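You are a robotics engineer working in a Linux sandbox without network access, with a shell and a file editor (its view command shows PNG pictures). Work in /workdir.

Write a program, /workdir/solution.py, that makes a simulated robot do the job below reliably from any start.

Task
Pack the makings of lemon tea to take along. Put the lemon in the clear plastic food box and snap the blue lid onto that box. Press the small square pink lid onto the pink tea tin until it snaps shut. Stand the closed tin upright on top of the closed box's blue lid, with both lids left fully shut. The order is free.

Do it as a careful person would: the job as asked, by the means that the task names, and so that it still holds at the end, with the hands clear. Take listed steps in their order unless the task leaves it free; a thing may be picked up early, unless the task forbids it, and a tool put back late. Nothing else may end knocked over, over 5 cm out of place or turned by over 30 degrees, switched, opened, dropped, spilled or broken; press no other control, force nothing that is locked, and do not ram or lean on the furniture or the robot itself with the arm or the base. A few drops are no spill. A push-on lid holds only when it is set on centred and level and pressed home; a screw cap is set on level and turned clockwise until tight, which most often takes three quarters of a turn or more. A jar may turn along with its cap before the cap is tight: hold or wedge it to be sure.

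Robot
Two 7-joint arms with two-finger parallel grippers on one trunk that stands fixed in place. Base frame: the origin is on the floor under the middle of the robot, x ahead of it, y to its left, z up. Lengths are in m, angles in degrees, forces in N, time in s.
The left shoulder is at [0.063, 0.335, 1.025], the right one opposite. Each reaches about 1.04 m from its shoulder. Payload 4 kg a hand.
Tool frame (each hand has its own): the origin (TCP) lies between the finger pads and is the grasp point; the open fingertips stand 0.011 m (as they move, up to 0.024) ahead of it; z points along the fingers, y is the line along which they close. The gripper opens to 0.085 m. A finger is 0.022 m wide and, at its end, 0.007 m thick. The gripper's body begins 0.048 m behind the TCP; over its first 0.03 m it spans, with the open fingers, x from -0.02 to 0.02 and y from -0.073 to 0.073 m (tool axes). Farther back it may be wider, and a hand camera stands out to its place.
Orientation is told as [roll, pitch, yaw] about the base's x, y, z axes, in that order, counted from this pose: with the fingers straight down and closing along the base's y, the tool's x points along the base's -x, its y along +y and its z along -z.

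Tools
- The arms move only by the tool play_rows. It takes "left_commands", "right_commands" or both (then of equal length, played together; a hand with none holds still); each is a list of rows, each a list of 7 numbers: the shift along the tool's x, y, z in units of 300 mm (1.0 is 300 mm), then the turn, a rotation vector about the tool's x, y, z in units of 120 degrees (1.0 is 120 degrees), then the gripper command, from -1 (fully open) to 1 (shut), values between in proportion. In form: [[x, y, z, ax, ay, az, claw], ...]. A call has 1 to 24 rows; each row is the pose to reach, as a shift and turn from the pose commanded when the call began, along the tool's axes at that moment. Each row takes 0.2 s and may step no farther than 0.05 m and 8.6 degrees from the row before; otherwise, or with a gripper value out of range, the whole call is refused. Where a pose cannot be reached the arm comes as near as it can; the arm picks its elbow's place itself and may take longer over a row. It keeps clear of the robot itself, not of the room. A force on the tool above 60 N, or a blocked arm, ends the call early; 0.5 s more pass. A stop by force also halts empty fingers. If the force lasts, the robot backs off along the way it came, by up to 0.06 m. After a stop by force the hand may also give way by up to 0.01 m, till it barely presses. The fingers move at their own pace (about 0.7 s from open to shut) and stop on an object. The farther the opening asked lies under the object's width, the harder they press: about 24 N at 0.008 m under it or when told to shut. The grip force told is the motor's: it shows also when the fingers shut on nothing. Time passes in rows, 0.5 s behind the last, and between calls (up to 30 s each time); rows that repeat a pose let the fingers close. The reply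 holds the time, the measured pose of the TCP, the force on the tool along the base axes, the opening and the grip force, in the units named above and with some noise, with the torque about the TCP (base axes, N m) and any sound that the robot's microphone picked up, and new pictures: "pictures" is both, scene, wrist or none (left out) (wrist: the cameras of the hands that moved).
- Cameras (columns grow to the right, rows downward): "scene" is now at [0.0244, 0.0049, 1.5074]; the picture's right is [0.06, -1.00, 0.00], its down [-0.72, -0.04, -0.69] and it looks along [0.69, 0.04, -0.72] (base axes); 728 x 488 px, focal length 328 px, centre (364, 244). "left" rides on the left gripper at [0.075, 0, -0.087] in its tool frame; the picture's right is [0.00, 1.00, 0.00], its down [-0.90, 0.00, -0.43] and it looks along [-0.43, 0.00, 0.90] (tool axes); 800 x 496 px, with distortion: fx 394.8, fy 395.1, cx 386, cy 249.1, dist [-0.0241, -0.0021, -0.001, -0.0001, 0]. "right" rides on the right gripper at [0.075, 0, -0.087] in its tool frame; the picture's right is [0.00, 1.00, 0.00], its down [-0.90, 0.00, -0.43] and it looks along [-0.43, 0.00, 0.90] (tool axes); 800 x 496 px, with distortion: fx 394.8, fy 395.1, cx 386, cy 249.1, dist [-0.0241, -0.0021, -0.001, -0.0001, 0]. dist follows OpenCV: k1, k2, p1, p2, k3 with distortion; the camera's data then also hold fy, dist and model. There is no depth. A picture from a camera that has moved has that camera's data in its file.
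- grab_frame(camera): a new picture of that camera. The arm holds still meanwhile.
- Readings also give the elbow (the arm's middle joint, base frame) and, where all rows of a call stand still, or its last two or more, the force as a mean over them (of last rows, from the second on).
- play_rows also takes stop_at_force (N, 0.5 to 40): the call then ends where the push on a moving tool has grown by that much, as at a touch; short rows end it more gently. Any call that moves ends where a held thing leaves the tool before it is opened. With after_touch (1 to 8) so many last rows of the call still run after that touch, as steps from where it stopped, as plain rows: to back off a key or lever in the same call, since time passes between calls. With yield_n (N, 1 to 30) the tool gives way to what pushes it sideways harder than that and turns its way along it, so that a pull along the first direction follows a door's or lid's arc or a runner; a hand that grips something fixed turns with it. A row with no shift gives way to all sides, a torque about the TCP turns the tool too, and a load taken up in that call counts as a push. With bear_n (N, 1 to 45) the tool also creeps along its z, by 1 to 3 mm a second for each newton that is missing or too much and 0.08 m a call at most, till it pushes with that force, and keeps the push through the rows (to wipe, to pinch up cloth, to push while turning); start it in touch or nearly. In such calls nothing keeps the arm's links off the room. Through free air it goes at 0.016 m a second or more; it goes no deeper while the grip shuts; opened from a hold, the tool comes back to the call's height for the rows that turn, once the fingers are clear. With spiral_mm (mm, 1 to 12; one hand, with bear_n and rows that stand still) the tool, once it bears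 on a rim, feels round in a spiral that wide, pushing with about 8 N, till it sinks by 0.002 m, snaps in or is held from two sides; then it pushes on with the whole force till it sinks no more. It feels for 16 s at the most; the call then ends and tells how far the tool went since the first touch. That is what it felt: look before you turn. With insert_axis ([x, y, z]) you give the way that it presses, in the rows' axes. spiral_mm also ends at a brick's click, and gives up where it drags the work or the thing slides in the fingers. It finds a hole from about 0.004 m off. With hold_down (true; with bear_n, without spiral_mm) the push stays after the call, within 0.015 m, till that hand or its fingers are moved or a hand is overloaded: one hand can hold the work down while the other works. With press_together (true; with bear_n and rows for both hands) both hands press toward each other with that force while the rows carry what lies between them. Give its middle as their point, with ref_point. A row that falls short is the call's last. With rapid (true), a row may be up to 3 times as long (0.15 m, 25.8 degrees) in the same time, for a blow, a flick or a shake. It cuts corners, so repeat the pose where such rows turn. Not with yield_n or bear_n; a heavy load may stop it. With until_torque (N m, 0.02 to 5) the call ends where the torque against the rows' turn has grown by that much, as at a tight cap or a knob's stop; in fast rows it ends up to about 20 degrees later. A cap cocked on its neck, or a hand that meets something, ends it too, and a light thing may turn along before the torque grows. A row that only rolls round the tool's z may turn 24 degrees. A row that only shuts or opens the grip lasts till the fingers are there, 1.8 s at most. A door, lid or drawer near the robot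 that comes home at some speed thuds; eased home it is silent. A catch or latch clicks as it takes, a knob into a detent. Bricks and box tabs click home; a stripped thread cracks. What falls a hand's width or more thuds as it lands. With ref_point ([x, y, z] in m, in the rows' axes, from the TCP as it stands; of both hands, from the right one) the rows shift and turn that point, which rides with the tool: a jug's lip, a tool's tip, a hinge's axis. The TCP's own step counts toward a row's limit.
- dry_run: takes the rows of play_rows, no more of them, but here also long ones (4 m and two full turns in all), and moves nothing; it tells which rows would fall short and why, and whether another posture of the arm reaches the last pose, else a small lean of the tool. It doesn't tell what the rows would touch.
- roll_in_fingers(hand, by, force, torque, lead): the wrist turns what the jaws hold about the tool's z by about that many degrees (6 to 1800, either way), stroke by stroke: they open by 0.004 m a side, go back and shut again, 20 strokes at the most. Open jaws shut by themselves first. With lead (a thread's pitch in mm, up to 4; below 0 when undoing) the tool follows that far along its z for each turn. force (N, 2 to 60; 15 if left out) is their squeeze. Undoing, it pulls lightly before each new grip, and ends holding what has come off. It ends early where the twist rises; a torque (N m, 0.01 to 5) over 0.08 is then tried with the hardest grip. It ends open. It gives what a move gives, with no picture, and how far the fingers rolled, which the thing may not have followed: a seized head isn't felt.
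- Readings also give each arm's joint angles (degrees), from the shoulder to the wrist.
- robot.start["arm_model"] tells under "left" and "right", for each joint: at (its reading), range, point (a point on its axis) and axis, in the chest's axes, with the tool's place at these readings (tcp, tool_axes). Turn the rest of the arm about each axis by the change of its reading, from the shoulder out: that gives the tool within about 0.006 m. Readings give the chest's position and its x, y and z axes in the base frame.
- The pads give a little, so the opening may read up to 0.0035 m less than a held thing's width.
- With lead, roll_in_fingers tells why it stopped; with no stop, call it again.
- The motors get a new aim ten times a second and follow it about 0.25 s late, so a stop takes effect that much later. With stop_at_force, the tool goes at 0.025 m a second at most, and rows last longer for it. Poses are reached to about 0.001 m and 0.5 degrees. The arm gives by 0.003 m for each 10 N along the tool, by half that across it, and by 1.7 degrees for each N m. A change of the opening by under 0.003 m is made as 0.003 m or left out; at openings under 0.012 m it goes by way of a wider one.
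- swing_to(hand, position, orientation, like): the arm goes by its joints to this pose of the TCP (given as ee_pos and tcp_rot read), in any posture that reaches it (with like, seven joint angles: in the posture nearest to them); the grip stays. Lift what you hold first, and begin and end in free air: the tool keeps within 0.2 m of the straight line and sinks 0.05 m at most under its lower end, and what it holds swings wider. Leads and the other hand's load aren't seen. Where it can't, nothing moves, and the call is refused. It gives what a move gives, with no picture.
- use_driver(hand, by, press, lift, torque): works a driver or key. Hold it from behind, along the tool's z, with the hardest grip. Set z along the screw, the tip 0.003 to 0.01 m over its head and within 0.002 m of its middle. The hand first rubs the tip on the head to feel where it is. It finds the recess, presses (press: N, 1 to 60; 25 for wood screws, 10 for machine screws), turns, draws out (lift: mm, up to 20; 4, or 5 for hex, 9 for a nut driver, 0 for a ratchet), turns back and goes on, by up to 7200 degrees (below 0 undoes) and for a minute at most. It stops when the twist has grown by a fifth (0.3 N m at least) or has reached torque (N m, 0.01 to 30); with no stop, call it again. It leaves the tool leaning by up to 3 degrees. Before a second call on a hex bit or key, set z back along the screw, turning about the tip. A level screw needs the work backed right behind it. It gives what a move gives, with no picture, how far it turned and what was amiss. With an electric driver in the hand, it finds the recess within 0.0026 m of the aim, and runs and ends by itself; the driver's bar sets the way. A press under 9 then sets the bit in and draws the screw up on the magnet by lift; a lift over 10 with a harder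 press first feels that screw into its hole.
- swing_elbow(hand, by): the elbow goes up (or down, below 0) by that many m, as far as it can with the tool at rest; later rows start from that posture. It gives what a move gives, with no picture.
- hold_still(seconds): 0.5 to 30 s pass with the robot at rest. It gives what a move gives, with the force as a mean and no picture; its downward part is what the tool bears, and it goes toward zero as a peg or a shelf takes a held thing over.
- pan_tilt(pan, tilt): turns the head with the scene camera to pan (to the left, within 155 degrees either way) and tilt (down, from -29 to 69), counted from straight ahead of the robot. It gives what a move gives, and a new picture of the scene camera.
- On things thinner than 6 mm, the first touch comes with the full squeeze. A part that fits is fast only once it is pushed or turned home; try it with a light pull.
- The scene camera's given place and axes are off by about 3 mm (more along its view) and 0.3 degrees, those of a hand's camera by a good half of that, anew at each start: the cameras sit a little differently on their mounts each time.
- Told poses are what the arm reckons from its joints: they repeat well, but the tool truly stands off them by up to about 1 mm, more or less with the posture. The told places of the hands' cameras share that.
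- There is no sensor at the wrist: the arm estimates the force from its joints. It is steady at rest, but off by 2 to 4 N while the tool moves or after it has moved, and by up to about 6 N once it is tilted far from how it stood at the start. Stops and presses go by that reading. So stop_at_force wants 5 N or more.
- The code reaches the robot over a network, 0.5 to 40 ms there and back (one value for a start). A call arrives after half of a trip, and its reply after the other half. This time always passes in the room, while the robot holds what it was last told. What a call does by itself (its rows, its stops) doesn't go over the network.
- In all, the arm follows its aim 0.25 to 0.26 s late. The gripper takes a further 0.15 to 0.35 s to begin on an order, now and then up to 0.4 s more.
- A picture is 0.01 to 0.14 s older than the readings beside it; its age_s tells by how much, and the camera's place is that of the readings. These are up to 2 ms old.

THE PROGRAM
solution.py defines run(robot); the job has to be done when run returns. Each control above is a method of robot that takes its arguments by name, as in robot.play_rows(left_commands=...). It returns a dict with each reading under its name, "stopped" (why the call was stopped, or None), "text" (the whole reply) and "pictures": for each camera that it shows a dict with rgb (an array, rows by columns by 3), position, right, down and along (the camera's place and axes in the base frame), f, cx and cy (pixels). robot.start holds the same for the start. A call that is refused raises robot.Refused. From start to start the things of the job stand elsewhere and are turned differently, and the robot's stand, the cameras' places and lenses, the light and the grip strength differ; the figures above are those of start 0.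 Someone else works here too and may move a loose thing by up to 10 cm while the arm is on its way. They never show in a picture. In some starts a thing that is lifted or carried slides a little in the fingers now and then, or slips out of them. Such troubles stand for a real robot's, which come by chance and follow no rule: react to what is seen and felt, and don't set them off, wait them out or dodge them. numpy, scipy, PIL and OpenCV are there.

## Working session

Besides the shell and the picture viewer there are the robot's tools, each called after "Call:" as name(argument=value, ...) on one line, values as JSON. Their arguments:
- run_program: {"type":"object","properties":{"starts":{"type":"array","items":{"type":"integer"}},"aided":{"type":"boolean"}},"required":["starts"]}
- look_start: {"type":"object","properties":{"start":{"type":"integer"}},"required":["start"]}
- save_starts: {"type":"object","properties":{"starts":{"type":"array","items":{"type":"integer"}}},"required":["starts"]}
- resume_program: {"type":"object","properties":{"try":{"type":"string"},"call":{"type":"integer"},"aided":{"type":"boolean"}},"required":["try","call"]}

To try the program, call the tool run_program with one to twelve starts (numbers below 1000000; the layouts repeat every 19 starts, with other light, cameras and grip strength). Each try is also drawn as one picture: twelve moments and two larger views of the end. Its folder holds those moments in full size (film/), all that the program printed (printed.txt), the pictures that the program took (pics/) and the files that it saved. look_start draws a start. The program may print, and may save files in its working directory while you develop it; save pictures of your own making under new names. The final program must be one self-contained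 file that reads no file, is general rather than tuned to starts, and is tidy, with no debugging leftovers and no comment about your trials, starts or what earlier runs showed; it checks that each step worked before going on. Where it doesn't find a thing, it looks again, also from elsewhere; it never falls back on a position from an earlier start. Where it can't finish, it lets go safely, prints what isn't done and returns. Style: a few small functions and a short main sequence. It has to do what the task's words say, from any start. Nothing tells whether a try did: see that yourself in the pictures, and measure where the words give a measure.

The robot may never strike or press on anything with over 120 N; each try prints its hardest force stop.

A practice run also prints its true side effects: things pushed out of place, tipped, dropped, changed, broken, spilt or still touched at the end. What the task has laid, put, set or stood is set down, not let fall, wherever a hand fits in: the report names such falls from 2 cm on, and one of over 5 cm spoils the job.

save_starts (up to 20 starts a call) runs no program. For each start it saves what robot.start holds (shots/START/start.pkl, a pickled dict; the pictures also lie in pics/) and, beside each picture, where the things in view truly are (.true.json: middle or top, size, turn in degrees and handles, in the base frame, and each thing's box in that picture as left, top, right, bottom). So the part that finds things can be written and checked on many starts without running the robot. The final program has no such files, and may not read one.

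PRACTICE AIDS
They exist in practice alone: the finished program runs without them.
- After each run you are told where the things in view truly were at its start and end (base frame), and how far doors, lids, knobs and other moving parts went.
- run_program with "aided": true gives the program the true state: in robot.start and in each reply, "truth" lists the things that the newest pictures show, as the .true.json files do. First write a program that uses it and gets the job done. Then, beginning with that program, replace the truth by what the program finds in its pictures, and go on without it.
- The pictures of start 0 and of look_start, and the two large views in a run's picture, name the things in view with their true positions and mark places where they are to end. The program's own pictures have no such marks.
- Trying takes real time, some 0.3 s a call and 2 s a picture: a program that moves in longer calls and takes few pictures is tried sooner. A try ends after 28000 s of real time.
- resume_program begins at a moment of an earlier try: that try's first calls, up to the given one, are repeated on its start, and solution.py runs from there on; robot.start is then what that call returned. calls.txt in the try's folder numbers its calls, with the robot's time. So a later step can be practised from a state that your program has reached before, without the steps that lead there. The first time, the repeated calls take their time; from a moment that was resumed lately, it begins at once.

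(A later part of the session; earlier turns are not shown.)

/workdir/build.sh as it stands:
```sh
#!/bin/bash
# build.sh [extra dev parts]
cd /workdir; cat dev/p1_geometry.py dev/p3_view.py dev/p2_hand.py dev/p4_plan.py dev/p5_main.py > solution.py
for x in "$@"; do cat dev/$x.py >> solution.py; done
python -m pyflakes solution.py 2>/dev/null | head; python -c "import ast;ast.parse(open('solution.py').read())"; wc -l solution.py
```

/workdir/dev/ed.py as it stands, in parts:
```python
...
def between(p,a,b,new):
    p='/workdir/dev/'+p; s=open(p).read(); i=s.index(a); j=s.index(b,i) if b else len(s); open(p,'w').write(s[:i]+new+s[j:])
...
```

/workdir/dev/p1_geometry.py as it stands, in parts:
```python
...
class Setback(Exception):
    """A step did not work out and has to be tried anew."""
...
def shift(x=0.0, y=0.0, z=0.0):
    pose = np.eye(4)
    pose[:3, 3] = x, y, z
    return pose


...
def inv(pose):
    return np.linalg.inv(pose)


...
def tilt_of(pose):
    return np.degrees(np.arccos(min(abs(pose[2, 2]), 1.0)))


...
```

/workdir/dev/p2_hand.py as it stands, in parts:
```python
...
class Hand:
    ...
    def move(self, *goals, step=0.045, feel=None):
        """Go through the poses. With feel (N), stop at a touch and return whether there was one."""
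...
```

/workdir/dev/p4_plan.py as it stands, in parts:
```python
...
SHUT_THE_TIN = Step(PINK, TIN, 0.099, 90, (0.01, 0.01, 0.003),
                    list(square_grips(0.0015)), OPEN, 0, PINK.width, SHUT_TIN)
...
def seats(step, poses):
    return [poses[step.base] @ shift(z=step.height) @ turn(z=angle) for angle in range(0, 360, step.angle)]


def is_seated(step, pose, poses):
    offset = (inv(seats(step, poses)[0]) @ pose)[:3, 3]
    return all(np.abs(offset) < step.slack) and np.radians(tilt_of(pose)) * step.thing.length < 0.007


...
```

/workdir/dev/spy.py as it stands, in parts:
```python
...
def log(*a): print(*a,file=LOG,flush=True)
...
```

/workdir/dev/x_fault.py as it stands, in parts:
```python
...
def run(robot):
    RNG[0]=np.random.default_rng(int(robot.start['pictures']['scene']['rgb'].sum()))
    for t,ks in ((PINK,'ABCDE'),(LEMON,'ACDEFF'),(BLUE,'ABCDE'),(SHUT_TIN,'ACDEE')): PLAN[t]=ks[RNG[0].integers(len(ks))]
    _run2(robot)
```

```bash
cd /workdir && for s in 032_start40013 032_start40015 031_start40005; do echo "== $s"; grep -vE "^   e|grab_frame|FINGERS|LOOKOUT|LOCATE" runs/$s/log.txt | sed -n '/TRACK blue lid/,/IS_SEATED blue lid True/p' | grep -vE "^  [0-9]+ t[0-9.]+ . n([1-4]|1[0-7]) " | sed 's/ J \[.*//; s/(right hand).*//' | cut -c1-130; done; python - <<'E'
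import re,glob,numpy as np
Z=[]
for f in sorted(glob.glob('runs/0[23]*/log.txt')):
    L=open(f).read().split('\n')
    for a,b in zip(L,L[1:]):
        m=re.match(r'IS_SEATED blue lid (\w+) (\[.*\]) yaw \S+ tilt (\S+)',b)
        if m and a.startswith('HELD'): Z.append(round(eval(m[2])[2]*1000,1))
print(sorted(Z))
E
```

```text
== 032_start40013
TRACK blue lid True 0.59/0.60 [0.7199, -0.2993, 0.76] yaw 90.0 tilt 0.0 d [0.3 0.7 0. ]
  77 t166.6 r n9 [0.7271, -0.2058, 0.7973] [0.0, 7.9, 180.0] F [-1.7, -0.1, 1.6] op 0.0352
HELD blue lid 0.38/0.38 [-0.3 -0.1 -0.2] [ 0.3 -0.2 -0. ] [0.7773, -0.0101, 0.8582] yaw -175.8 tilt 0.5
TRACK food box True 0.54/0.67 [0.6577, 0.021, 0.76] yaw 4.5 tilt 0.0 d [-0.3  0.1  0. ]
  81 t174.4 r n6 [0.5632, 0.0201, 0.8976] [0.2, 8.3, -85.3] F [-1.2, -0.3, -0.8] op 0.0121
HELD blue lid 0.38/0.38 [-0.  0. -0.] [-0.2  0.  -0. ] [0.6534, 0.0163, 0.8435] yaw -175.5 tilt 4.9
  84 t180.7 r n19 [0.5658, 0.0228, 0.8543] [0.2, 7.8, -85.5] F [-0.9, -1.2, -0.8] op 0.0121
  85 t182.4 r n6 [0.5655, 0.0224, 0.8521] [0.3, 7.9, -85.6] F [-1.0, 1.7, 1.0] op 0.0121 stopped in row 6 
HELD blue lid 0.38/0.38 [0.1 0.  0.2] [0.  0.1 0. ] [0.6597, 0.0222, 0.8143] yaw -175.6 tilt 0.4
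IS_SEATED blue lid True [0.0019, 0.001, 0.0003] yaw 179.9 tilt 0.4 (0.00s)
== 032_start40015
TRACK blue lid True 0.60/0.60 [0.7189, -0.2505, 0.76] yaw 90.0 tilt 0.0 d [-0.  -0.3  0. ]
HELD blue lid 0.37/0.40 [-0.8 -1.6 -6.3] [-0.9  3.8  0.1] [0.6869, 0.0445, 0.8542] yaw 30.1 tilt 4.1
TRACK food box True 0.45/0.49 [0.6588, 0.0157, 0.76] yaw 30.0 tilt 0.0 d [0.8 0.1 0. ]
HELD blue lid 0.38/0.41 [-0.1  0.  -0.2] [0.  0.1 0.1] [0.6568, 0.0103, 0.8444] yaw 29.9 tilt 4.5
  75 t162.6 r n19 [0.5765, -0.0275, 0.859] [-4.2, -1.3, 120.1] F [-0.1, -1.9, 5.0] op 0.0119
  76 t164.4 r n9 [0.5758, -0.0278, 0.8557] [-3.9, -0.6, 119.8] F [0.5, -0.6, -0.8] op 0.0119 stopped in row 6 
HELD blue lid 0.36/0.39 [-0.   0.5  2.6] [ 1.1 -1.5 -0.1] [0.6591, 0.0188, 0.8211] yaw 29.8 tilt 1.7
IS_SEATED blue lid False [0.0021, 0.0023, 0.0071] yaw -0.1 tilt 1.7 (0.00s)
HELD blue lid 0.35/0.39 [-0.  -0.1  0.1] [ 0. -0. -0.] [0.687, 0.0451, 0.8599] yaw 29.8 tilt 0.4
TRACK food box True 0.43/0.47 [0.6558, 0.0179, 0.76] yaw 29.9 tilt 0.0 d [-2.6  2.2  0. ]
HELD blue lid 0.34/0.40 [-0.2  0.  -0.4] [0.2 0.3 0.1] [0.6535, 0.011, 0.844] yaw 29.7 tilt 4.3
  83 t174.4 r n19 [0.5726, -0.0248, 0.854] [-2.6, 0.7, 119.7] F [-0.2, 0.1, 0.0] op 0.0119
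  84 t176.1 r n6 [0.5725, -0.0261, 0.851] [-2.8, 1.1, 119.8] F [0.0, 0.7, 1.9] op 0.0119 stopped in row 6 
HELD blue lid 0.32/0.34 [0.4 0.4 2.7] [ 1.5 -1.6  0.1] [0.6559, 0.0195, 0.8171] yaw 30.0 tilt 1.9
IS_SEATED blue lid False [0.0009, 0.0014, 0.0031] yaw 0.1 tilt 1.9 (0.00s)
  86 t178.2 r n5 [0.6025, 0.0028, 0.8963] [-0.9, 2.0, 119.6] F [-0.1, -0.4, 1.6] op 0.0119
HELD blue lid 0.33/0.34 [ 0.   0.  -0.1] [ 0.1  0.1 -0. ] [0.6854, 0.047, 0.8592] yaw 29.7 tilt 0.2
TRACK food box True 0.44/0.47 [0.655, 0.0199, 0.76] yaw 29.8 tilt 0.0 d [-0.9  2.   0. ]
HELD blue lid 0.32/0.34 [-0.   0.  -0.3] [0.1 0.2 0. ] [0.654, 0.0122, 0.8429] yaw 29.7 tilt 4.3
  91 t186.3 r n19 [0.5729, -0.0236, 0.8535] [-1.1, 2.1, 119.6] F [0.7, -0.4, 0.7] op 0.0119
  92 t188.1 r n6 [0.5732, -0.0237, 0.8509] [-1.6, 2.3, 119.5] F [0.2, -0.7, 2.7] op 0.0119 stopped in row 6 
HELD blue lid 0.33/0.34 [ 0.1 -0.   0.5] [-0.1 -0.3 -0. ] [0.6567, 0.0205, 0.8152] yaw 29.6 tilt 0.7
IS_SEATED blue lid True [0.0019, 0.0008, 0.0012] yaw -0.2 tilt 0.7 (0.00s)
== 031_start40005
TRACK blue lid True 0.53/0.53 [0.7681, -0.3005, 0.76] yaw 89.9 tilt 0.0 d [-0.  -1.2  0. ]
HELD blue lid 0.32/0.32 [ 2.5 -0.2 -0.4] [-0.2  0.3  0. ] [0.7613, -0.0406, 0.8603] yaw 93.4 tilt 0.4
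TRACK food box True 0.41/0.44 [0.8196, -0.0404, 0.76] yaw 93.2 tilt 0.0 d [ 0.6 -0.8  0. ]
HELD blue lid 0.32/0.32 [-0.1 -0.1  0.3] [ 0.1 -0.2  0. ] [0.8144, -0.0443, 0.8448] yaw 93.6 tilt 4.9
  75 t166.2 r n19 [0.8243, -0.1306, 0.8601] [-0.2, 25.2, -176.7] F [-1.0, -2.0, 4.6] op 0.012
  76 t168.2 r n7 [0.8238, -0.1315, 0.8583] [-0.5, 25.2, -176.7] F [-0.7, -1.5, 2.5] op 0.012 stopped in row 7 
HELD blue lid 0.33/0.33 [ 1.6  0.2 -0. ] [-1.  -0.1  0. ] [0.8218, -0.0374, 0.8189] yaw 93.6 tilt 1.4
IS_SEATED blue lid False [0.0025, -0.0026, 0.0049] yaw 0.3 tilt 1.4 (0.00s)
HELD blue lid 0.33/0.33 [-0.1  0.  -0.2] [-0.6  0.1  0. ] [0.7888, -0.041, 0.8603] yaw 93.4 tilt 0.4
TRACK food box True 0.34/0.34 [0.8198, -0.0376, 0.76] yaw 93.4 tilt 0.0 d [0.5 2.4 0. ]
HELD blue lid 0.32/0.32 [ 0.  -0.  -0.1] [-0.5  0.   0. ] [0.8154, -0.0443, 0.8458] yaw 93.2 tilt 5.3
  83 t178.0 r n19 [0.8241, -0.131, 0.8578] [-0.2, 22.7, -177.0] F [-0.2, -2.4, 1.5] op 0.012
  84 t179.8 r n6 [0.8238, -0.1314, 0.8533] [-0.6, 22.8, -177.0] F [-1.5, -0.4, 6.5] op 0.012
HELD blue lid 0.33/0.33 [0.1 0.2 1.9] [ 0.3 -1.1 -0.4] [0.8206, -0.0371, 0.8157] yaw 92.9 tilt 1.5
IS_SEATED blue lid True [0.0016, -0.0011, 0.0017] yaw -0.4 tilt 1.5 (0.00s)
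[-1.4, -0.5, -0.4, -0.3, -0.2, -0.2, -0.2, -0.1, -0.1, -0.0, 0.0, 0.1, 0.1, 0.1, 0.1, 0.1, 0.2, 0.2, 0.2, 0.2, 0.2, 0.3, 0.3, 0.3, 0.3, 0.3, 0.3, 0.3, 0.3, 0.4, 0.4, 0.4, 0.4, 0.4, 0.4, 0.4, 0.4, 0.5, 0.5, 0.5, 0.5, 0.5, 0.5, 0.6, 0.6, 0.6, 0.6, 0.6, 0.6, 0.6, 0.6, 0.6, 0.7, 0.7, 0.7, 0.8, 0.8, 0.8, 1.0, 1.0, 1.0, 1.1, 1.1, 1.1, 1.1, 1.2, 1.2, 1.3, 1.4, 1.4, 1.4, 1.5, 1.7, 1.8, 1.9, 2.1, 2.2, 2.7, 3.1, 3.3, 4.8, 4.9, 7.1]
```

```bash
cd /workdir && grep -E "IS_SEATED" runs/032_start40013/log.txt | cut -c1-100 | head -5; sed -i "s/((PINK,'ABCDE'),(LEMON,'ACDEFF'),(BLUE,'ABCDE'),(SHUT_TIN,'ACDEE'))/((PINK,'ABCEEE'),(LEMON,'ACEEE'),(BLUE,'ABCEEE'),(SHUT_TIN,'ACEEE'))/" dev/x_fault.py && ./build.sh spy x_fault
```

```text
IS_SEATED pink lid False [0.0215, 0.1273, -0.099] yaw -44.6 tilt 0.0 (0.00s)
IS_SEATED pink lid False [0.0018, 0.0018, -0.0032] yaw -90.1 tilt 0.5 (0.00s)
IS_SEATED pink lid True [0.0015, 0.0013, -0.003] yaw -89.9 tilt 0.2 (0.00s)
IS_SEATED pink lid True [0.0013, -0.0013, 0.0] yaw -0.1 tilt 0.0 (0.00s)
IS_SEATED lemon False [0.0323, 0.4233, -0.004] yaw 76.9 tilt 0.0 (0.00s)
1043 solution.py
```

Call:
run_program(starts=[160,161,162,163,164,165,166,167], aided=true)

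```text
start 160: the program ran to its end; ended at 266 s after 137 calls; force stops 0; side effects: none; picture: runs/033_start160/film.png
truly, at the start (base frame, m): lemon middle [0.799, 0.369, 0.788], turned -110.0 degrees; food box top [0.746, -0.05, 0.764], turned 86.0 degrees; food box middle [0.746, -0.05, 0.791], turned 86.0 degrees; tea tin middle [0.748, 0.17, 0.816], turned 87.0 degrees; lid middle [0.72, -0.3, 0.768], turned -90.0 degrees
truly, at the end (base frame, m): food box middle [0.747, -0.049, 0.791], turned 86.0 degrees; tea tin middle [0.747, -0.048, 0.882], turned 56.0 degrees; lid middle [0.747, -0.049, 0.821], turned -94.0 degrees
E FAULT pink lid tea tin 0.049
E FAULT lemon food box 0.059
E FAULT blue lid food box 0.071
Setback: the food box is out of reach
E FAULT closed tin closed box 0.031
Done: the tin is shut
Done: the lemon is in the box
Done: the box is shut
Done: the tin stands on the box

start 161: the program ran to its end; ended at 295 s after 145 calls; force stops 0; side effects: none; picture: runs/033_start161/film.png
truly, at the start (base frame, m): lemon middle [0.81, 0.144, 0.788], turned 170.0 degrees; food box top [0.726, -0.062, 0.764], turned 162.0 degrees; food box middle [0.726, -0.062, 0.791], turned 162.0 degrees; tea tin middle [0.669, 0.145, 0.816], turned -72.0 degrees; lid middle [0.72, -0.35, 0.768], turned -90.0 degrees; lid middle [0.7, 0.25, 0.769], turned -90.0 degrees
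truly, at the end (base frame, m): food box middle [0.729, -0.059, 0.791], turned 163.0 degrees; tea tin middle [0.729, -0.059, 0.882], turned -122.0 degrees; lid middle [0.729, -0.059, 0.821], turned -17.0 degrees
E FAULT pink lid tea tin 0.04
C FAULT lemon lemon 0.099
Setback: the lemon has moved
E FAULT blue lid food box 0.036
E FAULT closed tin closed box 0.099
Setback: the closed box is out of reach
Done: the tin is shut
Done: the lemon is in the box
Done: the box is shut
Done: the tin stands on the box

start 162: the program ran to its end; ended at 285 s after 138 calls; force stops 0; side effects: none; picture: runs/033_start162/film.png
truly, at the start (base frame, m): lemon middle [0.79, 0.406, 0.788], turned -164.0 degrees; food box top [0.821, -0.04, 0.764], turned -87.0 degrees; food box middle [0.821, -0.04, 0.791], turned -87.0 degrees; tea tin middle [0.784, 0.131, 0.816], turned 13.0 degrees; lid middle [0.77, -0.3, 0.768], turned -90.0 degrees
truly, at the end (base frame, m): food box middle [0.821, -0.039, 0.791], turned -86.0 degrees; tea tin middle [0.82, -0.038, 0.882], turned -26.0 degrees; lid middle [0.821, -0.039, 0.821], turned -87.0 degrees
C FAULT pink lid pink lid 0.035
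Setback: the pink lid has moved
C FAULT lemon lemon 0.077
Setback: the lemon has moved
B FAULT blue lid food box 0.037
A FAULT closed tin closed tin 0.088
Done: the tin is shut
Done: the lemon is in the box
Done: the box is shut
Done: the tin stands on the box

start 163: the program ran to its end; ended at 270 s after 133 calls; force stops 0; side effects: none; picture: runs/033_start163/film.png
truly, at the start (base frame, m): lemon middle [0.804, 0.531, 0.788], turned -65.0 degrees; food box top [0.677, 0.043, 0.764], turned -94.0 degrees; food box middle [0.677, 0.043, 0.791], turned -94.0 degrees; tea tin middle [0.715, 0.222, 0.816], turned 96.0 degrees; lid middle [0.72, -0.25, 0.768], turned -90.0 degrees
truly, at the end (base frame, m): food box middle [0.678, 0.049, 0.791], turned -94.0 degrees; tea tin middle [0.677, 0.049, 0.882], turned 71.0 degrees; lid middle [0.678, 0.049, 0.821], turned -94.0 degrees
E FAULT pink lid tea tin 0.03
C FAULT lemon lemon 0.086
Setback: the lemon has moved
A FAULT blue lid blue lid 0.04
E FAULT closed tin closed box 0.042
Done: the tin is shut
Done: the lemon is in the box
Done: the box is shut
Done: the tin stands on the box

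start 164: the program ran to its end; ended at 325 s after 161 calls; force stops 0; side effects: none; picture: runs/033_start164/film.png
truly, at the start (base frame, m): lemon middle [0.808, 0.132, 0.788], turned -157.0 degrees; food box top [0.728, -0.115, 0.764], turned -69.0 degrees; food box middle [0.728, -0.115, 0.791], turned -69.0 degrees; tea tin middle [0.616, 0.067, 0.816], turned -48.0 degrees; lid middle [0.72, -0.35, 0.768], turned -90.0 degrees
truly, at the end (base frame, m): food box middle [0.728, -0.113, 0.791], turned -69.0 degrees; tea tin middle [0.728, -0.113, 0.882], turned -69.0 degrees; lid middle [0.728, -0.113, 0.821], turned -69.0 degrees
E FAULT pink lid tea tin 0.094
Setback: the tea tin is not where it was
C FAULT lemon lemon 0.049
Setback: the lemon has moved
C FAULT blue lid blue lid 0.065
Setback: the blue lid has moved
E FAULT closed tin closed box 0.041
Done: the tin is shut
Done: the lemon is in the box
Done: the box is shut
Done: the tin stands on the box

start 165: the program ran to its end; ended at 249 s after 126 calls; force stops 0; side effects: none; picture: runs/033_start165/film.png
truly, at the start (base frame, m): lemon middle [0.759, 0.445, 0.788], turned -88.0 degrees; food box top [0.675, -0.117, 0.764], turned 19.0 degrees; food box middle [0.675, -0.117, 0.791], turned 19.0 degrees; tea tin middle [0.707, 0.068, 0.816], turned -72.0 degrees; lid middle [0.72, -0.35, 0.768], turned -90.0 degrees; lid middle [0.7, 0.25, 0.769], turned -90.0 degrees
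truly, at the end (base frame, m): food box middle [0.676, -0.113, 0.791], turned 20.0 degrees; tea tin middle [0.677, -0.112, 0.882], turned -70.0 degrees; lid middle [0.676, -0.113, 0.821], turned 20.0 degrees
E FAULT pink lid tea tin 0.062
E FAULT lemon food box 0.056
E FAULT blue lid food box 0.042
E FAULT closed tin closed box 0.065
Done: the tin is shut
Done: the lemon is in the box
Done: the box is shut
Done: the tin stands on the box

start 166: the program ran to its end; ended at 249 s after 121 calls; force stops 0; side effects: none; picture: runs/033_start166/film.png
truly, at the start (base frame, m): lemon middle [0.786, 0.355, 0.788], turned -82.0 degrees; food box top [0.686, -0.02, 0.764], turned 39.0 degrees; food box middle [0.686, -0.02, 0.791], turned 39.0 degrees; tea tin middle [0.649, 0.194, 0.816], turned -101.0 degrees; lid middle [0.67, -0.3, 0.768], turned -90.0 degrees; tongs middle [0.853, -0.326, 0.775], turned -88.0 degrees
truly, at the end (base frame, m): food box middle [0.689, -0.02, 0.791], turned 39.0 degrees; tea tin middle [0.689, -0.021, 0.882], turned -126.0 degrees; lid middle [0.689, -0.02, 0.821], turned -141.0 degrees
E FAULT pink lid tea tin 0.057
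E FAULT lemon food box 0.066
A FAULT blue lid blue lid 0.056
E FAULT closed tin closed box 0.031
Done: the tin is shut
Done: the lemon is in the box
Done: the box is shut
Done: the tin stands on the box

start 167: the program ran to its end; ended at 349 s after 173 calls; force stops 0; side effects: none; picture: runs/033_start167/film.png
truly, at the start (base frame, m): lemon middle [0.793, 0.36, 0.788], turned -178.0 degrees; food box top [0.718, -0.074, 0.764], turned 98.0 degrees; food box middle [0.718, -0.074, 0.791], turned 98.0 degrees; tea tin middle [0.818, 0.176, 0.816], turned -88.0 degrees; lid middle [0.72, -0.35, 0.768], turned -90.0 degrees
truly, at the end (base frame, m): food box middle [0.72, -0.071, 0.791], turned 98.0 degrees; tea tin middle [0.721, -0.068, 0.882], turned -127.0 degrees; lid middle [0.72, -0.071, 0.821], turned -82.0 degrees
E FAULT pink lid tea tin 0.097
Setback: the tea tin is not where it was
E FAULT lemon food box 0.05
Setback: the food box is not where it was
C FAULT blue lid blue lid 0.088
Setback: the blue lid has moved
E FAULT closed tin closed box 0.037
Done: the tin is shut
Done: the lemon is in the box
Done: the box is shut
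Done: the tin stands on the box
```

```bash
cd /workdir && python - <<'E'
import re,glob,numpy as np
Z=[];Y=[]
for f in sorted(glob.glob('runs/0[23]*/log.txt')):
    L=open(f).read().split('\n')
    for a,b in zip(L,L[1:]):
        m=re.match(r'IS_SEATED (pink|blue) lid (\w+) (\[.*\]) yaw \S+ tilt (\S+)',b)
        if m and a.startswith('HELD') and m[1]=='pink': Z.append(round(eval(m[3])[2]*1000,1))
        elif m and not a.startswith('HELD') and abs(eval(m[3])[2])<.03: Y.append((m[1],m[2],round(eval(m[3])[2]*1000,1),float(m[4]),f[5:-8]))
print(sorted(Z)); print([y for y in Y if y[2]])
E
grep -vE "^   e|grab_frame|LOOKOUT" runs/032_start40013/log.txt | sed -n '1,/snap/p' | grep -vE "^  [0-9]+ t[0-9.]+ . n([2-4]) " | sed 's/ J \[.*//; s/(left hand).*//' | cut -c1-125 | tail -32; grep FINGERS runs/032_start40013/log.txt | head -4
```

```text
[-3.2, -3.0, -2.7, -0.9, -0.7, -0.5, -0.4, -0.4, -0.4, -0.4, -0.4, -0.3, -0.3, -0.2, -0.2, -0.1, -0.0, 0.0, 0.1, 0.1, 0.1, 0.1, 0.1, 0.2, 0.2, 0.2, 0.2, 0.3, 0.3, 0.3, 0.4, 0.4, 0.4, 0.4, 0.4, 0.4, 0.4, 0.4, 0.4, 0.4, 0.5, 0.5, 0.5, 0.5, 0.5, 0.5, 0.5, 0.6, 0.6, 0.6, 0.6, 0.6, 0.6, 0.6, 0.6, 0.6, 0.7, 0.7, 0.7, 0.7, 0.7, 0.7, 0.7, 0.7, 0.7, 0.7, 0.8, 0.8, 0.8, 0.8, 0.8, 0.8, 0.9, 0.9, 0.9, 0.9, 0.9, 0.9, 0.9, 1.0, 1.0, 1.0, 1.0, 1.0, 1.1, 1.1, 1.2, 1.3, 1.5, 1.8, 1.9, 1.9]
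[('blue', 'True', 1.5, 0.3, '021_start165'), ('blue', 'True', -1.6, 0.2, '029_start313'), ('blue', 'False', 3.1, 4.4, '029_start315'), ('pink', 'False', 6.8, 16.0, '030_start316'), ('blue', 'False', 9.0, 0.0, '031_start40008')]
LOCATE tea tin [0.7736, 0.1945, 0.76] yaw 44.5 tilt 0.0 0.99/1.00 (0.07s)
  10 t35.8 l n6 [0.6462, 0.3019, 0.9306] [0.0, 12.4, 176.8] F [0.4, -0.1, -1.6] op 0.0851
LOCATE pink lid [0.6997, 0.3003, 0.76] yaw -0.1 tilt 0.0 0.97/1.00 (0.06s)
IS_SEATED pink lid False [0.0215, 0.1273, -0.099] yaw -44.6 tilt 0.0 (0.00s)
CHOOSE_GRIP pink lid left [0.7009, 0.3003, 0.7762] yaw -0.1 tilt 15.0 (0.02s)
  12 t38.2 l n6 [0.7028, 0.2999, 0.8179] [0.2, 15.3, -179.8] F [2.0, 0.1, -0.8] op 0.0851
TRACK pink lid True 0.99/1.00 [0.6995, 0.3002, 0.76] yaw 0.3 tilt 0.0 d [-0.2 -0.1  0. ]
  14 t42.0 l n10 [0.7011, 0.3002, 0.7756] [0.2, 15.2, -179.3] F [1.3, -1.5, -1.3] op 0.0851
  15 t44.1 l n1 [0.7008, 0.3005, 0.7761] [0.2, 15.2, -179.3] F [1.1, -1.6, -1.2] op 0.0816
  16 t47.1 l n12 [0.7745, 0.2841, 0.9143] [-0.1, 14.9, 134.9] F [1.3, -0.5, -1.8] op 0.0816
HELD pink lid 0.74/0.79 [-0.2  0.3 -0.4] [ 0.   0.2 -0. ] [0.7734, 0.2853, 0.8978] yaw -45.1 tilt 0.3
TRACK tea tin True 0.83/0.88 [0.774, 0.1943, 0.76] yaw 44.7 tilt 0.0 d [ 0.4 -0.1  0. ]
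  18 t49.4 l n5 [0.7751, 0.1931, 0.9142] [-0.1, 15.0, 134.5] F [0.6, -0.6, -0.8] op 0.0816
HELD pink lid 0.76/0.79 [ 0.1 -0.  -0.1] [ 0.   0.2 -0. ] [0.7677, 0.1946, 0.8938] yaw -46.0 tilt 9.8
  21 t56.8 l n24 [0.778, 0.1937, 0.8834] [0.0, 15.5, 134.5] F [2.4, -0.3, -1.1] op 0.0816
  22 t59.1 l n9 [0.7769, 0.1938, 0.8755] [0.0, 15.5, 134.5] F [0.7, -1.0, 0.8] op 0.0816 stopped in row 9 
HELD pink lid 0.50/0.82 [-2.   2.1 -3. ] [ 0.  -0.4  0. ] [0.7739, 0.1969, 0.8558] yaw -45.5 tilt 0.5
IS_SEATED pink lid False [0.0018, 0.0018, -0.0032] yaw -90.1 tilt 0.5 (0.00s)
HELD pink lid 0.78/0.79 [ 2.1 -2.1  3.1] [0.  0.4 0.1] [0.7452, 0.2527, 0.9017] yaw -45.3 tilt 0.6
TRACK tea tin True 0.69/0.69 [0.776, 0.1949, 0.76] yaw 44.1 tilt 0.0 d [2.2 0.5 0. ]
HELD pink lid 0.76/0.79 [ 0.   0.  -0.1] [ 0.   0.1 -0. ] [0.769, 0.1945, 0.8938] yaw -45.9 tilt 10.0
  29 t70.2 l n24 [0.7787, 0.1942, 0.8838] [0.2, 15.4, 134.5] F [-0.1, -0.6, -1.0] op 0.0816
  30 t72.5 l n9 [0.7781, 0.1934, 0.8757] [0.2, 15.3, 134.5] F [0.0, 0.4, 0.5] op 0.0816 stopped in row 9 
HELD pink lid 0.52/0.81 [-2.   2.1 -3. ] [ 0.  -0.4  0. ] [0.7751, 0.1966, 0.856] yaw -45.6 tilt 0.2
IS_SEATED pink lid True [0.0015, 0.0013, -0.003] yaw -89.9 tilt 0.2 (0.00s)
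  32 t74.2 l n1 [0.7781, 0.1933, 0.8756] [0.2, 15.4, 134.5] F [0.1, 0.2, -0.5] op 0.0851
  34 t77.5 l n8 [0.7206, 0.2077, 0.9635] [0.0, 12.2, 168.9] F [0.2, -2.1, -2.0] op 0.0851
LOCATE pink lid [0.7768, 0.1946, 0.859] yaw 44.3 tilt 0.0 1.00/1.00 (0.10s)
IS_SEATED pink lid True [0.0013, -0.0013, 0.0] yaw -0.1 tilt 0.0 (0.00s)
  36 t79.9 l n1 [0.7204, 0.208, 0.9627] [0.0, 12.1, 168.8] F [0.2, -1.8, -1.8] op 0.0
  38 t83.9 l n17 [0.7812, 0.194, 0.9028] [0.2, 15.0, 168.9] F [0.6, -1.5, -0.1] op 0.0 stopped in row 11 
  45 t93.5 l n17 [0.7804, 0.194, 0.9018] [-0.1, 14.9, 168.8] F [2.0, -0.9, -0.8] op 0.0 heard: snap
FINGERS right 1.0 [ 1.  -1.1 -3.4]
FINGERS left 1.0 [ 0.8 -0.2  0.3]
```

```bash
cd /workdir && python - <<'E'
from dev.ed import *
between(P,'def is_seated(','def cheapest','''def is_seated(step, pose, poses):
    x, y, z = (inv(seats(step, poses)[0]) @ pose)[:3, 3]
    is_level = np.radians(tilt_of(pose)) * step.thing.length < 0.007
    return is_level and z > -0.01 and all(np.less((abs(x), abs(y), z), step.slack))


''')
E
cat > dev/x_giveup.py <<'E'


# ================= exercise the giving-up path
_a=attempt
def attempt(hands,step):
    if step is SHUT_THE_TIN: return
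    _a(hands,step)
def carry(h,step):
    h.move(shift(z=0.1)@h.aim); raise Setback('x')
def put_back(h):
    if h.load: raise Setback('y')
E
./build.sh spy x_giveup
```

```text
1012 solution.py
```

Call:
run_program(starts=[160], aided=true)

```text
start 160: the program ran to its end; ended at 56 s after 20 calls; force stops 0; side effects: none; picture: runs/034_start160/film.png
truly, at the start (base frame, m): lemon middle [0.799, 0.369, 0.788], turned -110.0 degrees; food box top [0.746, -0.05, 0.764], turned 86.0 degrees; food box middle [0.746, -0.05, 0.791], turned 86.0 degrees; tea tin middle [0.748, 0.17, 0.816], turned 87.0 degrees; lid middle [0.72, -0.3, 0.768], turned -90.0 degrees
truly, at the end (base frame, m): lemon middle [0.798, 0.368, 0.788], turned -110.0 degrees; food box top [0.746, -0.05, 0.764], turned 86.0 degrees; food box middle [0.746, -0.05, 0.791], turned 86.0 degrees; tea tin middle [0.748, 0.17, 0.816], turned 87.0 degrees; lid middle [0.72, -0.3, 0.768], turned -90.0 degrees; lid middle [0.7, 0.3, 0.769], turned -90.0 degrees
Setback: x
Setback: y
Setback: y
Setback: y
Setback: y
Setback: y
Setback: y
Setback: y
Setback: y
Setback: y
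Setback: y
Setback: y
Done: the tin is shut
Not done: the lemon is in the box
Not done: the box is shut
Not done: the tin stands on the box
```

```bash
cd /workdir && grep -vE "^   e|grab_frame|TRUE" runs/034_start160/log.txt | tail -8 | sed 's/ J \[.*//' | cut -c1-130; ./build.sh; awk 'length>120' solution.py; grep -nE "open\(|pickle|truth|log\(" solution.py; cp solution.py dev/final_candidate.py
```

```text
SETBACK y
SETBACK y
  15 t41.5 l n1 [0.7945, 0.3624, 0.8948] [-0.3, 25.0, -111.8] F [0.7, 0.4, -0.9] op 0.055
  16 t46.8 l n24 [0.7945, 0.3622, 0.823] [-0.3, 25.0, -111.8] F [0.5, 0.2, -0.9] op 0.055
  17 t49.9 l n16 [0.7949, 0.362, 0.794] [-0.3, 25.0, -111.8] F [0.1, 0.8, 1.0] op 0.055 stopped in row 13 (left hand): FORCE's lin
  18 t51.1 l n1 [0.7949, 0.362, 0.7939] [-0.3, 25.0, -111.8] F [0.1, 0.9, 0.9] op 0.071
  19 t52.2 l n3 [0.795, 0.3622, 0.8245] [-0.3, 25.0, -111.8] F [0.6, 0.4, -1.0] op 0.071
  20 t56.3 l n17 [0.4998, 0.5488, 1.0505] [0.2, 20.1, -179.7] F [-0.3, -0.4, -0.2] op 0.071
934 solution.py
182:    return -np.log(rgb.sum(axis=-1) + 60)
```

Call:
run_program(starts=[70001,70002,70003,70004,70005,70006,70007,70008,70009,70010,70011,70012])

```text
start 70001: the program ran to its end; ended at 240 s after 116 calls; force stops 0; side effects: none; picture: runs/035_start70001/film.png
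truly, at the start (base frame, m): lemon middle [0.835, 0.46, 0.788], turned 133.0 degrees; food box top [0.658, -0.077, 0.764], turned -90.0 degrees; food box middle [0.658, -0.077, 0.791], turned -90.0 degrees; tea tin middle [0.806, 0.146, 0.816], turned -147.0 degrees; lid middle [0.72, -0.3, 0.768], turned -90.0 degrees
truly, at the end (base frame, m): food box middle [0.661, -0.074, 0.791], turned -90.0 degrees; tea tin middle [0.662, -0.073, 0.882], turned -120.0 degrees; lid middle [0.661, -0.074, 0.821], turned -90.0 degrees
Done: the tin is shut
Done: the lemon is in the box
Done: the box is shut
Done: the tin stands on the box

start 70002: the program ran to its end; ended at 236 s after 114 calls; force stops 0; side effects: none; picture: runs/035_start70002/film.png
truly, at the start (base frame, m): lemon middle [0.633, 0.398, 0.788], turned 162.0 degrees; food box top [0.708, -0.012, 0.764], turned 74.0 degrees; food box middle [0.708, -0.012, 0.791], turned 74.0 degrees; tea tin middle [0.712, 0.192, 0.816], turned -132.0 degrees; lid middle [0.67, -0.3, 0.768], turned -90.0 degrees; lid middle [0.65, 0.3, 0.769], turned -90.0 degrees
truly, at the end (base frame, m): food box middle [0.709, -0.011, 0.791], turned 74.0 degrees; tea tin middle [0.707, -0.012, 0.882], turned -122.0 degrees; lid middle [0.709, -0.011, 0.821], turned -106.0 degrees
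Done: the tin is shut
Done: the lemon is in the box
Done: the box is shut
Done: the tin stands on the box

start 70003: the program ran to its end; ended at 227 s after 113 calls; force stops 0; side effects: none; picture: runs/035_start70003/film.png
truly, at the start (base frame, m): lemon middle [0.812, 0.35, 0.788], turned -105.0 degrees; food box top [0.677, -0.073, 0.764], turned -71.0 degrees; food box middle [0.677, -0.073, 0.791], turned -71.0 degrees; tea tin middle [0.825, 0.074, 0.816], turned -7.0 degrees; lid middle [0.72, -0.3, 0.768], turned -90.0 degrees
truly, at the end (base frame, m): food box middle [0.677, -0.071, 0.791], turned -71.0 degrees; tea tin middle [0.677, -0.071, 0.882], turned -27.0 degrees; lid middle [0.677, -0.071, 0.821], turned -71.0 degrees
Done: the tin is shut
Done: the lemon is in the box
Done: the box is shut
Done: the tin stands on the box

start 70004: the program ran to its end; ended at 231 s after 114 calls; force stops 0; side effects: none; picture: runs/035_start70004/film.png
truly, at the start (base frame, m): lemon middle [0.799, 0.369, 0.788], turned -110.0 degrees; food box top [0.746, -0.05, 0.764], turned 86.0 degrees; food box middle [0.746, -0.05, 0.791], turned 86.0 degrees; tea tin middle [0.748, 0.17, 0.816], turned 87.0 degrees; lid middle [0.72, -0.3, 0.768], turned -90.0 degrees
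truly, at the end (base frame, m): food box middle [0.747, -0.048, 0.791], turned 85.0 degrees; tea tin middle [0.747, -0.047, 0.882], turned 55.0 degrees; lid middle [0.747, -0.048, 0.821], turned -95.0 degrees
Done: the tin is shut
Done: the lemon is in the box
Done: the box is shut
Done: the tin stands on the box

start 70005: the program ran to its end; ended at 259 s after 127 calls; force stops 0; side effects: none; picture: runs/035_start70005/film.png
truly, at the start (base frame, m): lemon middle [0.81, 0.144, 0.788], turned 170.0 degrees; food box top [0.726, -0.062, 0.764], turned 162.0 degrees; food box middle [0.726, -0.062, 0.791], turned 162.0 degrees; tea tin middle [0.669, 0.145, 0.816], turned -72.0 degrees; lid middle [0.72, -0.35, 0.768], turned -90.0 degrees; lid middle [0.7, 0.25, 0.769], turned -90.0 degrees
truly, at the end (base frame, m): food box middle [0.728, -0.062, 0.791], turned 162.0 degrees; tea tin middle [0.726, -0.063, 0.882], turned -123.0 degrees; lid middle [0.728, -0.062, 0.821], turned -18.0 degrees
Setback: the blue lid slipped out of the fingers
Done: the tin is shut
Done: the lemon is in the box
Done: the box is shut
Done: the tin stands on the box

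start 70006: the program ran to its end; ended at 233 s after 114 calls; force stops 0; side effects: none; picture: runs/035_start70006/film.png
truly, at the start (base frame, m): lemon middle [0.79, 0.406, 0.788], turned -164.0 degrees; food box top [0.821, -0.04, 0.764], turned -87.0 degrees; food box middle [0.821, -0.04, 0.791], turned -87.0 degrees; tea tin middle [0.784, 0.131, 0.816], turned 13.0 degrees; lid middle [0.77, -0.3, 0.768], turned -90.0 degrees
truly, at the end (base frame, m): food box middle [0.821, -0.039, 0.791], turned -86.0 degrees; tea tin middle [0.821, -0.039, 0.882], turned -27.0 degrees; lid middle [0.821, -0.039, 0.821], turned -87.0 degrees
Done: the tin is shut
Done: the lemon is in the box
Done: the box is shut
Done: the tin stands on the box

start 70007: the program ran to its end; ended at 262 s after 129 calls; force stops 0; side effects: none; picture: runs/035_start70007/film.png
truly, at the start (base frame, m): lemon middle [0.804, 0.531, 0.788], turned -65.0 degrees; food box top [0.677, 0.043, 0.764], turned -94.0 degrees; food box middle [0.677, 0.043, 0.791], turned -94.0 degrees; tea tin middle [0.715, 0.222, 0.816], turned 96.0 degrees; lid middle [0.72, -0.25, 0.768], turned -90.0 degrees
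truly, at the end (base frame, m): food box middle [0.678, 0.043, 0.791], turned -94.0 degrees; tea tin middle [0.677, 0.043, 0.882], turned 71.0 degrees; lid middle [0.678, 0.043, 0.821], turned -94.0 degrees
Setback: the blue lid slipped out of the fingers
Done: the tin is shut
Done: the lemon is in the box
Done: the box is shut
Done: the tin stands on the box

start 70008: the program ran to its end; ended at 225 s after 113 calls; force stops 0; side effects: none; picture: runs/035_start70008/film.png
truly, at the start (base frame, m): lemon middle [0.808, 0.132, 0.788], turned -157.0 degrees; food box top [0.728, -0.115, 0.764], turned -69.0 degrees; food box middle [0.728, -0.115, 0.791], turned -69.0 degrees; tea tin middle [0.616, 0.067, 0.816], turned -48.0 degrees; lid middle [0.72, -0.35, 0.768], turned -90.0 degrees; lid middle [0.7, 0.25, 0.769], turned -90.0 degrees
truly, at the end (base frame, m): food box middle [0.73, -0.113, 0.791], turned -68.0 degrees; tea tin middle [0.731, -0.114, 0.882], turned -68.0 degrees; lid middle [0.73, -0.113, 0.821], turned -69.0 degrees
Done: the tin is shut
Done: the lemon is in the box
Done: the box is shut
Done: the tin stands on the box

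start 70009: the program ran to its end; ended at 226 s after 111 calls; force stops 0; side effects: none; picture: runs/035_start70009/film.png
truly, at the start (base frame, m): lemon middle [0.759, 0.445, 0.788], turned -88.0 degrees; food box top [0.675, -0.117, 0.764], turned 19.0 degrees; food box middle [0.675, -0.117, 0.791], turned 19.0 degrees; tea tin middle [0.707, 0.068, 0.816], turned -72.0 degrees; lid middle [0.72, -0.35, 0.768], turned -90.0 degrees
truly, at the end (base frame, m): food box middle [0.681, -0.114, 0.791], turned 19.0 degrees; tea tin middle [0.681, -0.116, 0.882], turned -71.0 degrees; lid middle [0.681, -0.114, 0.821], turned 20.0 degrees
Done: the tin is shut
Done: the lemon is in the box
Done: the box is shut
Done: the tin stands on the box

start 70010: the program ran to its end; ended at 238 s after 113 calls; force stops 0; side effects: none; picture: runs/035_start70010/film.png
truly, at the start (base frame, m): lemon middle [0.786, 0.355, 0.788], turned -82.0 degrees; food box top [0.686, -0.02, 0.764], turned 39.0 degrees; food box middle [0.686, -0.02, 0.791], turned 39.0 degrees; tea tin middle [0.649, 0.194, 0.816], turned -101.0 degrees; lid middle [0.67, -0.3, 0.768], turned -90.0 degrees
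truly, at the end (base frame, m): food box middle [0.689, -0.022, 0.791], turned 39.0 degrees; tea tin middle [0.69, -0.022, 0.882], turned -126.0 degrees; lid middle [0.689, -0.022, 0.821], turned -141.0 degrees
Done: the tin is shut
Done: the lemon is in the box
Done: the box is shut
Done: the tin stands on the box

start 70011: the program ran to its end; ended at 225 s after 115 calls; force stops 0; side effects: none; picture: runs/035_start70011/film.png
truly, at the start (base frame, m): lemon middle [0.793, 0.36, 0.788], turned -178.0 degrees; food box top [0.718, -0.074, 0.764], turned 98.0 degrees; food box middle [0.718, -0.074, 0.791], turned 98.0 degrees; tea tin middle [0.818, 0.176, 0.816], turned -88.0 degrees; lid middle [0.72, -0.35, 0.768], turned -90.0 degrees
truly, at the end (base frame, m): food box middle [0.719, -0.073, 0.791], turned 98.0 degrees; tea tin middle [0.718, -0.072, 0.882], turned -127.0 degrees; lid middle [0.719, -0.073, 0.821], turned -82.0 degrees
Done: the tin is shut
Done: the lemon is in the box
Done: the box is shut
Done: the tin stands on the box

start 70012: the program ran to its end; ended at 233 s after 114 calls; force stops 0; side effects: none; picture: runs/035_start70012/film.png
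truly, at the start (base frame, m): lemon middle [0.85, 0.239, 0.788], turned -59.0 degrees; food box top [0.787, -0.112, 0.764], turned -141.0 degrees; food box middle [0.787, -0.112, 0.791], turned -141.0 degrees; tea tin middle [0.704, 0.069, 0.816], turned 116.0 degrees; lid middle [0.77, -0.35, 0.768], turned -90.0 degrees
truly, at the end (base frame, m): food box middle [0.788, -0.113, 0.791], turned -141.0 degrees; tea tin middle [0.787, -0.114, 0.882], turned 114.0 degrees; lid middle [0.788, -0.113, 0.821], turned -141.0 degrees
Done: the tin is shut
Done: the lemon is in the box
Done: the box is shut
Done: the tin stands on the box
```

Call:
run_program(starts=[70013,70014,70015,70016,70017,70018,70019,123457,234568,345679,456781,987654])

```text
start 70013: the program ran to its end; ended at 226 s after 114 calls; force stops 0; side effects: none; picture: runs/036_start70013/film.png
truly, at the start (base frame, m): lemon middle [0.791, 0.45, 0.788], turned 134.0 degrees; food box top [0.657, -0.023, 0.764], turned -178.0 degrees; food box middle [0.657, -0.023, 0.791], turned -178.0 degrees; tea tin middle [0.653, 0.111, 0.816], turned 85.0 degrees; lid middle [0.72, -0.3, 0.768], turned -90.0 degrees
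truly, at the end (base frame, m): food box middle [0.657, -0.024, 0.791], turned -178.0 degrees; tea tin middle [0.657, -0.025, 0.882], turned 62.0 degrees; lid middle [0.657, -0.024, 0.821], turned 2.0 degrees
Done: the tin is shut
Done: the lemon is in the box
Done: the box is shut
Done: the tin stands on the box

start 70014: the program ran to its end; ended at 271 s after 134 calls; force stops 0; side effects: none; picture: runs/036_start70014/film.png
truly, at the start (base frame, m): lemon middle [0.66, 0.448, 0.788], turned -97.0 degrees; food box top [0.658, 0.021, 0.764], turned 4.0 degrees; food box middle [0.658, 0.021, 0.791], turned 4.0 degrees; tea tin middle [0.774, 0.194, 0.816], turned -136.0 degrees; lid middle [0.72, -0.3, 0.768], turned -90.0 degrees; lid middle [0.7, 0.3, 0.769], turned -90.0 degrees
truly, at the end (base frame, m): food box middle [0.659, 0.022, 0.791], turned 4.0 degrees; tea tin middle [0.658, 0.023, 0.882], turned -116.0 degrees; lid middle [0.659, 0.022, 0.821], turned 4.0 degrees
Setback: the blue lid slipped out of the fingers
Done: the tin is shut
Done: the lemon is in the box
Done: the box is shut
Done: the tin stands on the box

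start 70015: the program ran to its end; ended at 230 s after 114 calls; force stops 0; side effects: none; picture: runs/036_start70015/film.png
truly, at the start (base frame, m): lemon middle [0.775, 0.527, 0.788], turned 41.0 degrees; food box top [0.739, 0.035, 0.764], turned 136.0 degrees; food box middle [0.739, 0.035, 0.791], turned 136.0 degrees; tea tin middle [0.665, 0.242, 0.816], turned 57.0 degrees; lid middle [0.77, -0.25, 0.768], turned -90.0 degrees
truly, at the end (base frame, m): food box middle [0.74, 0.036, 0.791], turned 136.0 degrees; tea tin middle [0.74, 0.036, 0.882], turned 61.0 degrees; lid middle [0.74, 0.036, 0.821], turned -44.0 degrees
Done: the tin is shut
Done: the lemon is in the box
Done: the box is shut
Done: the tin stands on the box

start 70016: the program ran to its end; ended at 232 s after 114 calls; force stops 0; side effects: none; picture: runs/036_start70016/film.png
truly, at the start (base frame, m): lemon middle [0.825, 0.49, 0.788], turned -120.0 degrees; food box top [0.659, 0.016, 0.764], turned 30.0 degrees; food box middle [0.659, 0.016, 0.791], turned 30.0 degrees; tea tin middle [0.731, 0.216, 0.816], turned 148.0 degrees; lid middle [0.72, -0.25, 0.768], turned -90.0 degrees
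truly, at the end (base frame, m): food box middle [0.66, 0.017, 0.791], turned 30.0 degrees; tea tin middle [0.66, 0.017, 0.882], turned 150.0 degrees; lid middle [0.66, 0.017, 0.821], turned -150.0 degrees
Done: the tin is shut
Done: the lemon is in the box
Done: the box is shut
Done: the tin stands on the box

start 70017: the program ran to its end; ended at 225 s after 114 calls; force stops 0; side effects: none; picture: runs/036_start70017/film.png
truly, at the start (base frame, m): lemon middle [0.838, 0.41, 0.788], turned -2.0 degrees; food box top [0.707, -0.117, 0.764], turned 143.0 degrees; food box middle [0.707, -0.117, 0.791], turned 143.0 degrees; tea tin middle [0.86, 0.114, 0.816], turned 53.0 degrees; lid middle [0.77, -0.35, 0.768], turned -90.0 degrees
truly, at the end (base frame, m): lemon middle [0.695, -0.118, 0.792], turned -78.0 degrees; food box middle [0.706, -0.114, 0.791], turned 143.0 degrees; tea tin middle [0.705, -0.114, 0.882], turned 52.0 degrees; lid middle [0.706, -0.114, 0.821], turned -37.0 degrees
Done: the tin is shut
Done: the lemon is in the box
Done: the box is shut
Done: the tin stands on the box

start 70018: the program ran to its end; ended at 258 s after 128 calls; force stops 0; side effects: none; picture: runs/036_start70018/film.png
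truly, at the start (base frame, m): lemon middle [0.828, 0.506, 0.788], turned 97.0 degrees; food box top [0.703, -0.026, 0.764], turned -118.0 degrees; food box middle [0.703, -0.026, 0.791], turned -118.0 degrees; tea tin middle [0.72, 0.189, 0.816], turned -100.0 degrees; lid middle [0.72, -0.3, 0.768], turned -90.0 degrees
truly, at the end (base frame, m): food box middle [0.706, -0.025, 0.791], turned -118.0 degrees; tea tin middle [0.706, -0.024, 0.882], turned -118.0 degrees; lid middle [0.706, -0.025, 0.821], turned -118.0 degrees
Setback: the blue lid slipped out of the fingers
Done: the tin is shut
Done: the lemon is in the box
Done: the box is shut
Done: the tin stands on the box

start 70019: the program ran to its end; ended at 226 s after 114 calls; force stops 0; side effects: none; picture: runs/036_start70019/film.png
truly, at the start (base frame, m): lemon middle [0.86, 0.276, 0.788], turned -147.0 degrees; food box top [0.729, -0.084, 0.764], turned 17.0 degrees; food box middle [0.729, -0.084, 0.791], turned 17.0 degrees; tea tin middle [0.677, 0.104, 0.816], turned -100.0 degrees; lid middle [0.77, -0.3, 0.768], turned -90.0 degrees
truly, at the end (base frame, m): food box middle [0.733, -0.086, 0.791], turned 17.0 degrees; tea tin middle [0.732, -0.088, 0.882], turned -118.0 degrees; lid middle [0.733, -0.086, 0.821], turned -163.0 degrees
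Done: the tin is shut
Done: the lemon is in the box
Done: the box is shut
Done: the tin stands on the box

start 123457: the program ran to its end; ended at 233 s after 111 calls; force stops 0; side effects: none; picture: runs/036_start123457/film.png
truly, at the start (base frame, m): lemon middle [0.786, 0.355, 0.788], turned -82.0 degrees; food box top [0.686, -0.02, 0.764], turned 39.0 degrees; food box middle [0.686, -0.02, 0.791], turned 39.0 degrees; tea tin middle [0.649, 0.194, 0.816], turned -101.0 degrees; lid middle [0.67, -0.3, 0.768], turned -90.0 degrees
truly, at the end (base frame, m): food box middle [0.689, -0.022, 0.791], turned 39.0 degrees; tea tin middle [0.689, -0.022, 0.882], turned -126.0 degrees; lid middle [0.689, -0.022, 0.821], turned -141.0 degrees
Done: the tin is shut
Done: the lemon is in the box
Done: the box is shut
Done: the tin stands on the box

start 234568: the program ran to its end; ended at 268 s after 128 calls; force stops 0; side effects: none; picture: runs/036_start234568/film.png
truly, at the start (base frame, m): lemon middle [0.759, 0.445, 0.788], turned -88.0 degrees; food box top [0.675, -0.117, 0.764], turned 19.0 degrees; food box middle [0.675, -0.117, 0.791], turned 19.0 degrees; tea tin middle [0.707, 0.068, 0.816], turned -72.0 degrees; lid middle [0.72, -0.35, 0.768], turned -90.0 degrees; lid middle [0.7, 0.25, 0.769], turned -90.0 degrees
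truly, at the end (base frame, m): food box middle [0.675, -0.115, 0.791], turned 19.0 degrees; tea tin middle [0.674, -0.114, 0.882], turned -71.0 degrees; lid middle [0.675, -0.115, 0.821], turned 19.0 degrees
Setback: the pink lid slipped out of the fingers
Done: the tin is shut
Done: the lemon is in the box
Done: the box is shut
Done: the tin stands on the box

start 345679: the program ran to its end; ended at 221 s after 114 calls; force stops 0; side effects: none; picture: runs/036_start345679/film.png
truly, at the start (base frame, m): lemon middle [0.808, 0.132, 0.788], turned -157.0 degrees; food box top [0.728, -0.115, 0.764], turned -69.0 degrees; food box middle [0.728, -0.115, 0.791], turned -69.0 degrees; tea tin middle [0.616, 0.067, 0.816], turned -48.0 degrees; lid middle [0.72, -0.35, 0.768], turned -90.0 degrees
truly, at the end (base frame, m): food box middle [0.73, -0.112, 0.791], turned -69.0 degrees; tea tin middle [0.731, -0.111, 0.882], turned -69.0 degrees; lid middle [0.73, -0.112, 0.821], turned -69.0 degrees
Done: the tin is shut
Done: the lemon is in the box
Done: the box is shut
Done: the tin stands on the box

start 456781: the program ran to its end; ended at 226 s after 113 calls; force stops 0; side effects: none; picture: runs/036_start456781/film.png
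truly, at the start (base frame, m): lemon middle [0.838, 0.41, 0.788], turned -2.0 degrees; food box top [0.707, -0.117, 0.764], turned 143.0 degrees; food box middle [0.707, -0.117, 0.791], turned 143.0 degrees; tea tin middle [0.86, 0.114, 0.816], turned 53.0 degrees; lid middle [0.77, -0.35, 0.768], turned -90.0 degrees
truly, at the end (base frame, m): lemon middle [0.696, -0.12, 0.792], turned -78.0 degrees; food box middle [0.708, -0.116, 0.791], turned 143.0 degrees; tea tin middle [0.708, -0.116, 0.882], turned 53.0 degrees; lid middle [0.708, -0.116, 0.821], turned -37.0 degrees
Done: the tin is shut
Done: the lemon is in the box
Done: the box is shut
Done: the tin stands on the box

start 987654: the program ran to its end; ended at 228 s after 114 calls; force stops 0; side effects: none; picture: runs/036_start987654/film.png
truly, at the start (base frame, m): lemon middle [0.793, 0.36, 0.788], turned -178.0 degrees; food box top [0.718, -0.074, 0.764], turned 98.0 degrees; food box middle [0.718, -0.074, 0.791], turned 98.0 degrees; tea tin middle [0.818, 0.176, 0.816], turned -88.0 degrees; lid middle [0.72, -0.35, 0.768], turned -90.0 degrees
truly, at the end (base frame, m): food box middle [0.719, -0.071, 0.791], turned 98.0 degrees; tea tin middle [0.719, -0.072, 0.882], turned -127.0 degrees; lid middle [0.719, -0.071, 0.821], turned -82.0 degrees
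Done: the tin is shut
Done: the lemon is in the box
Done: the box is shut
Done: the tin stands on the box
```

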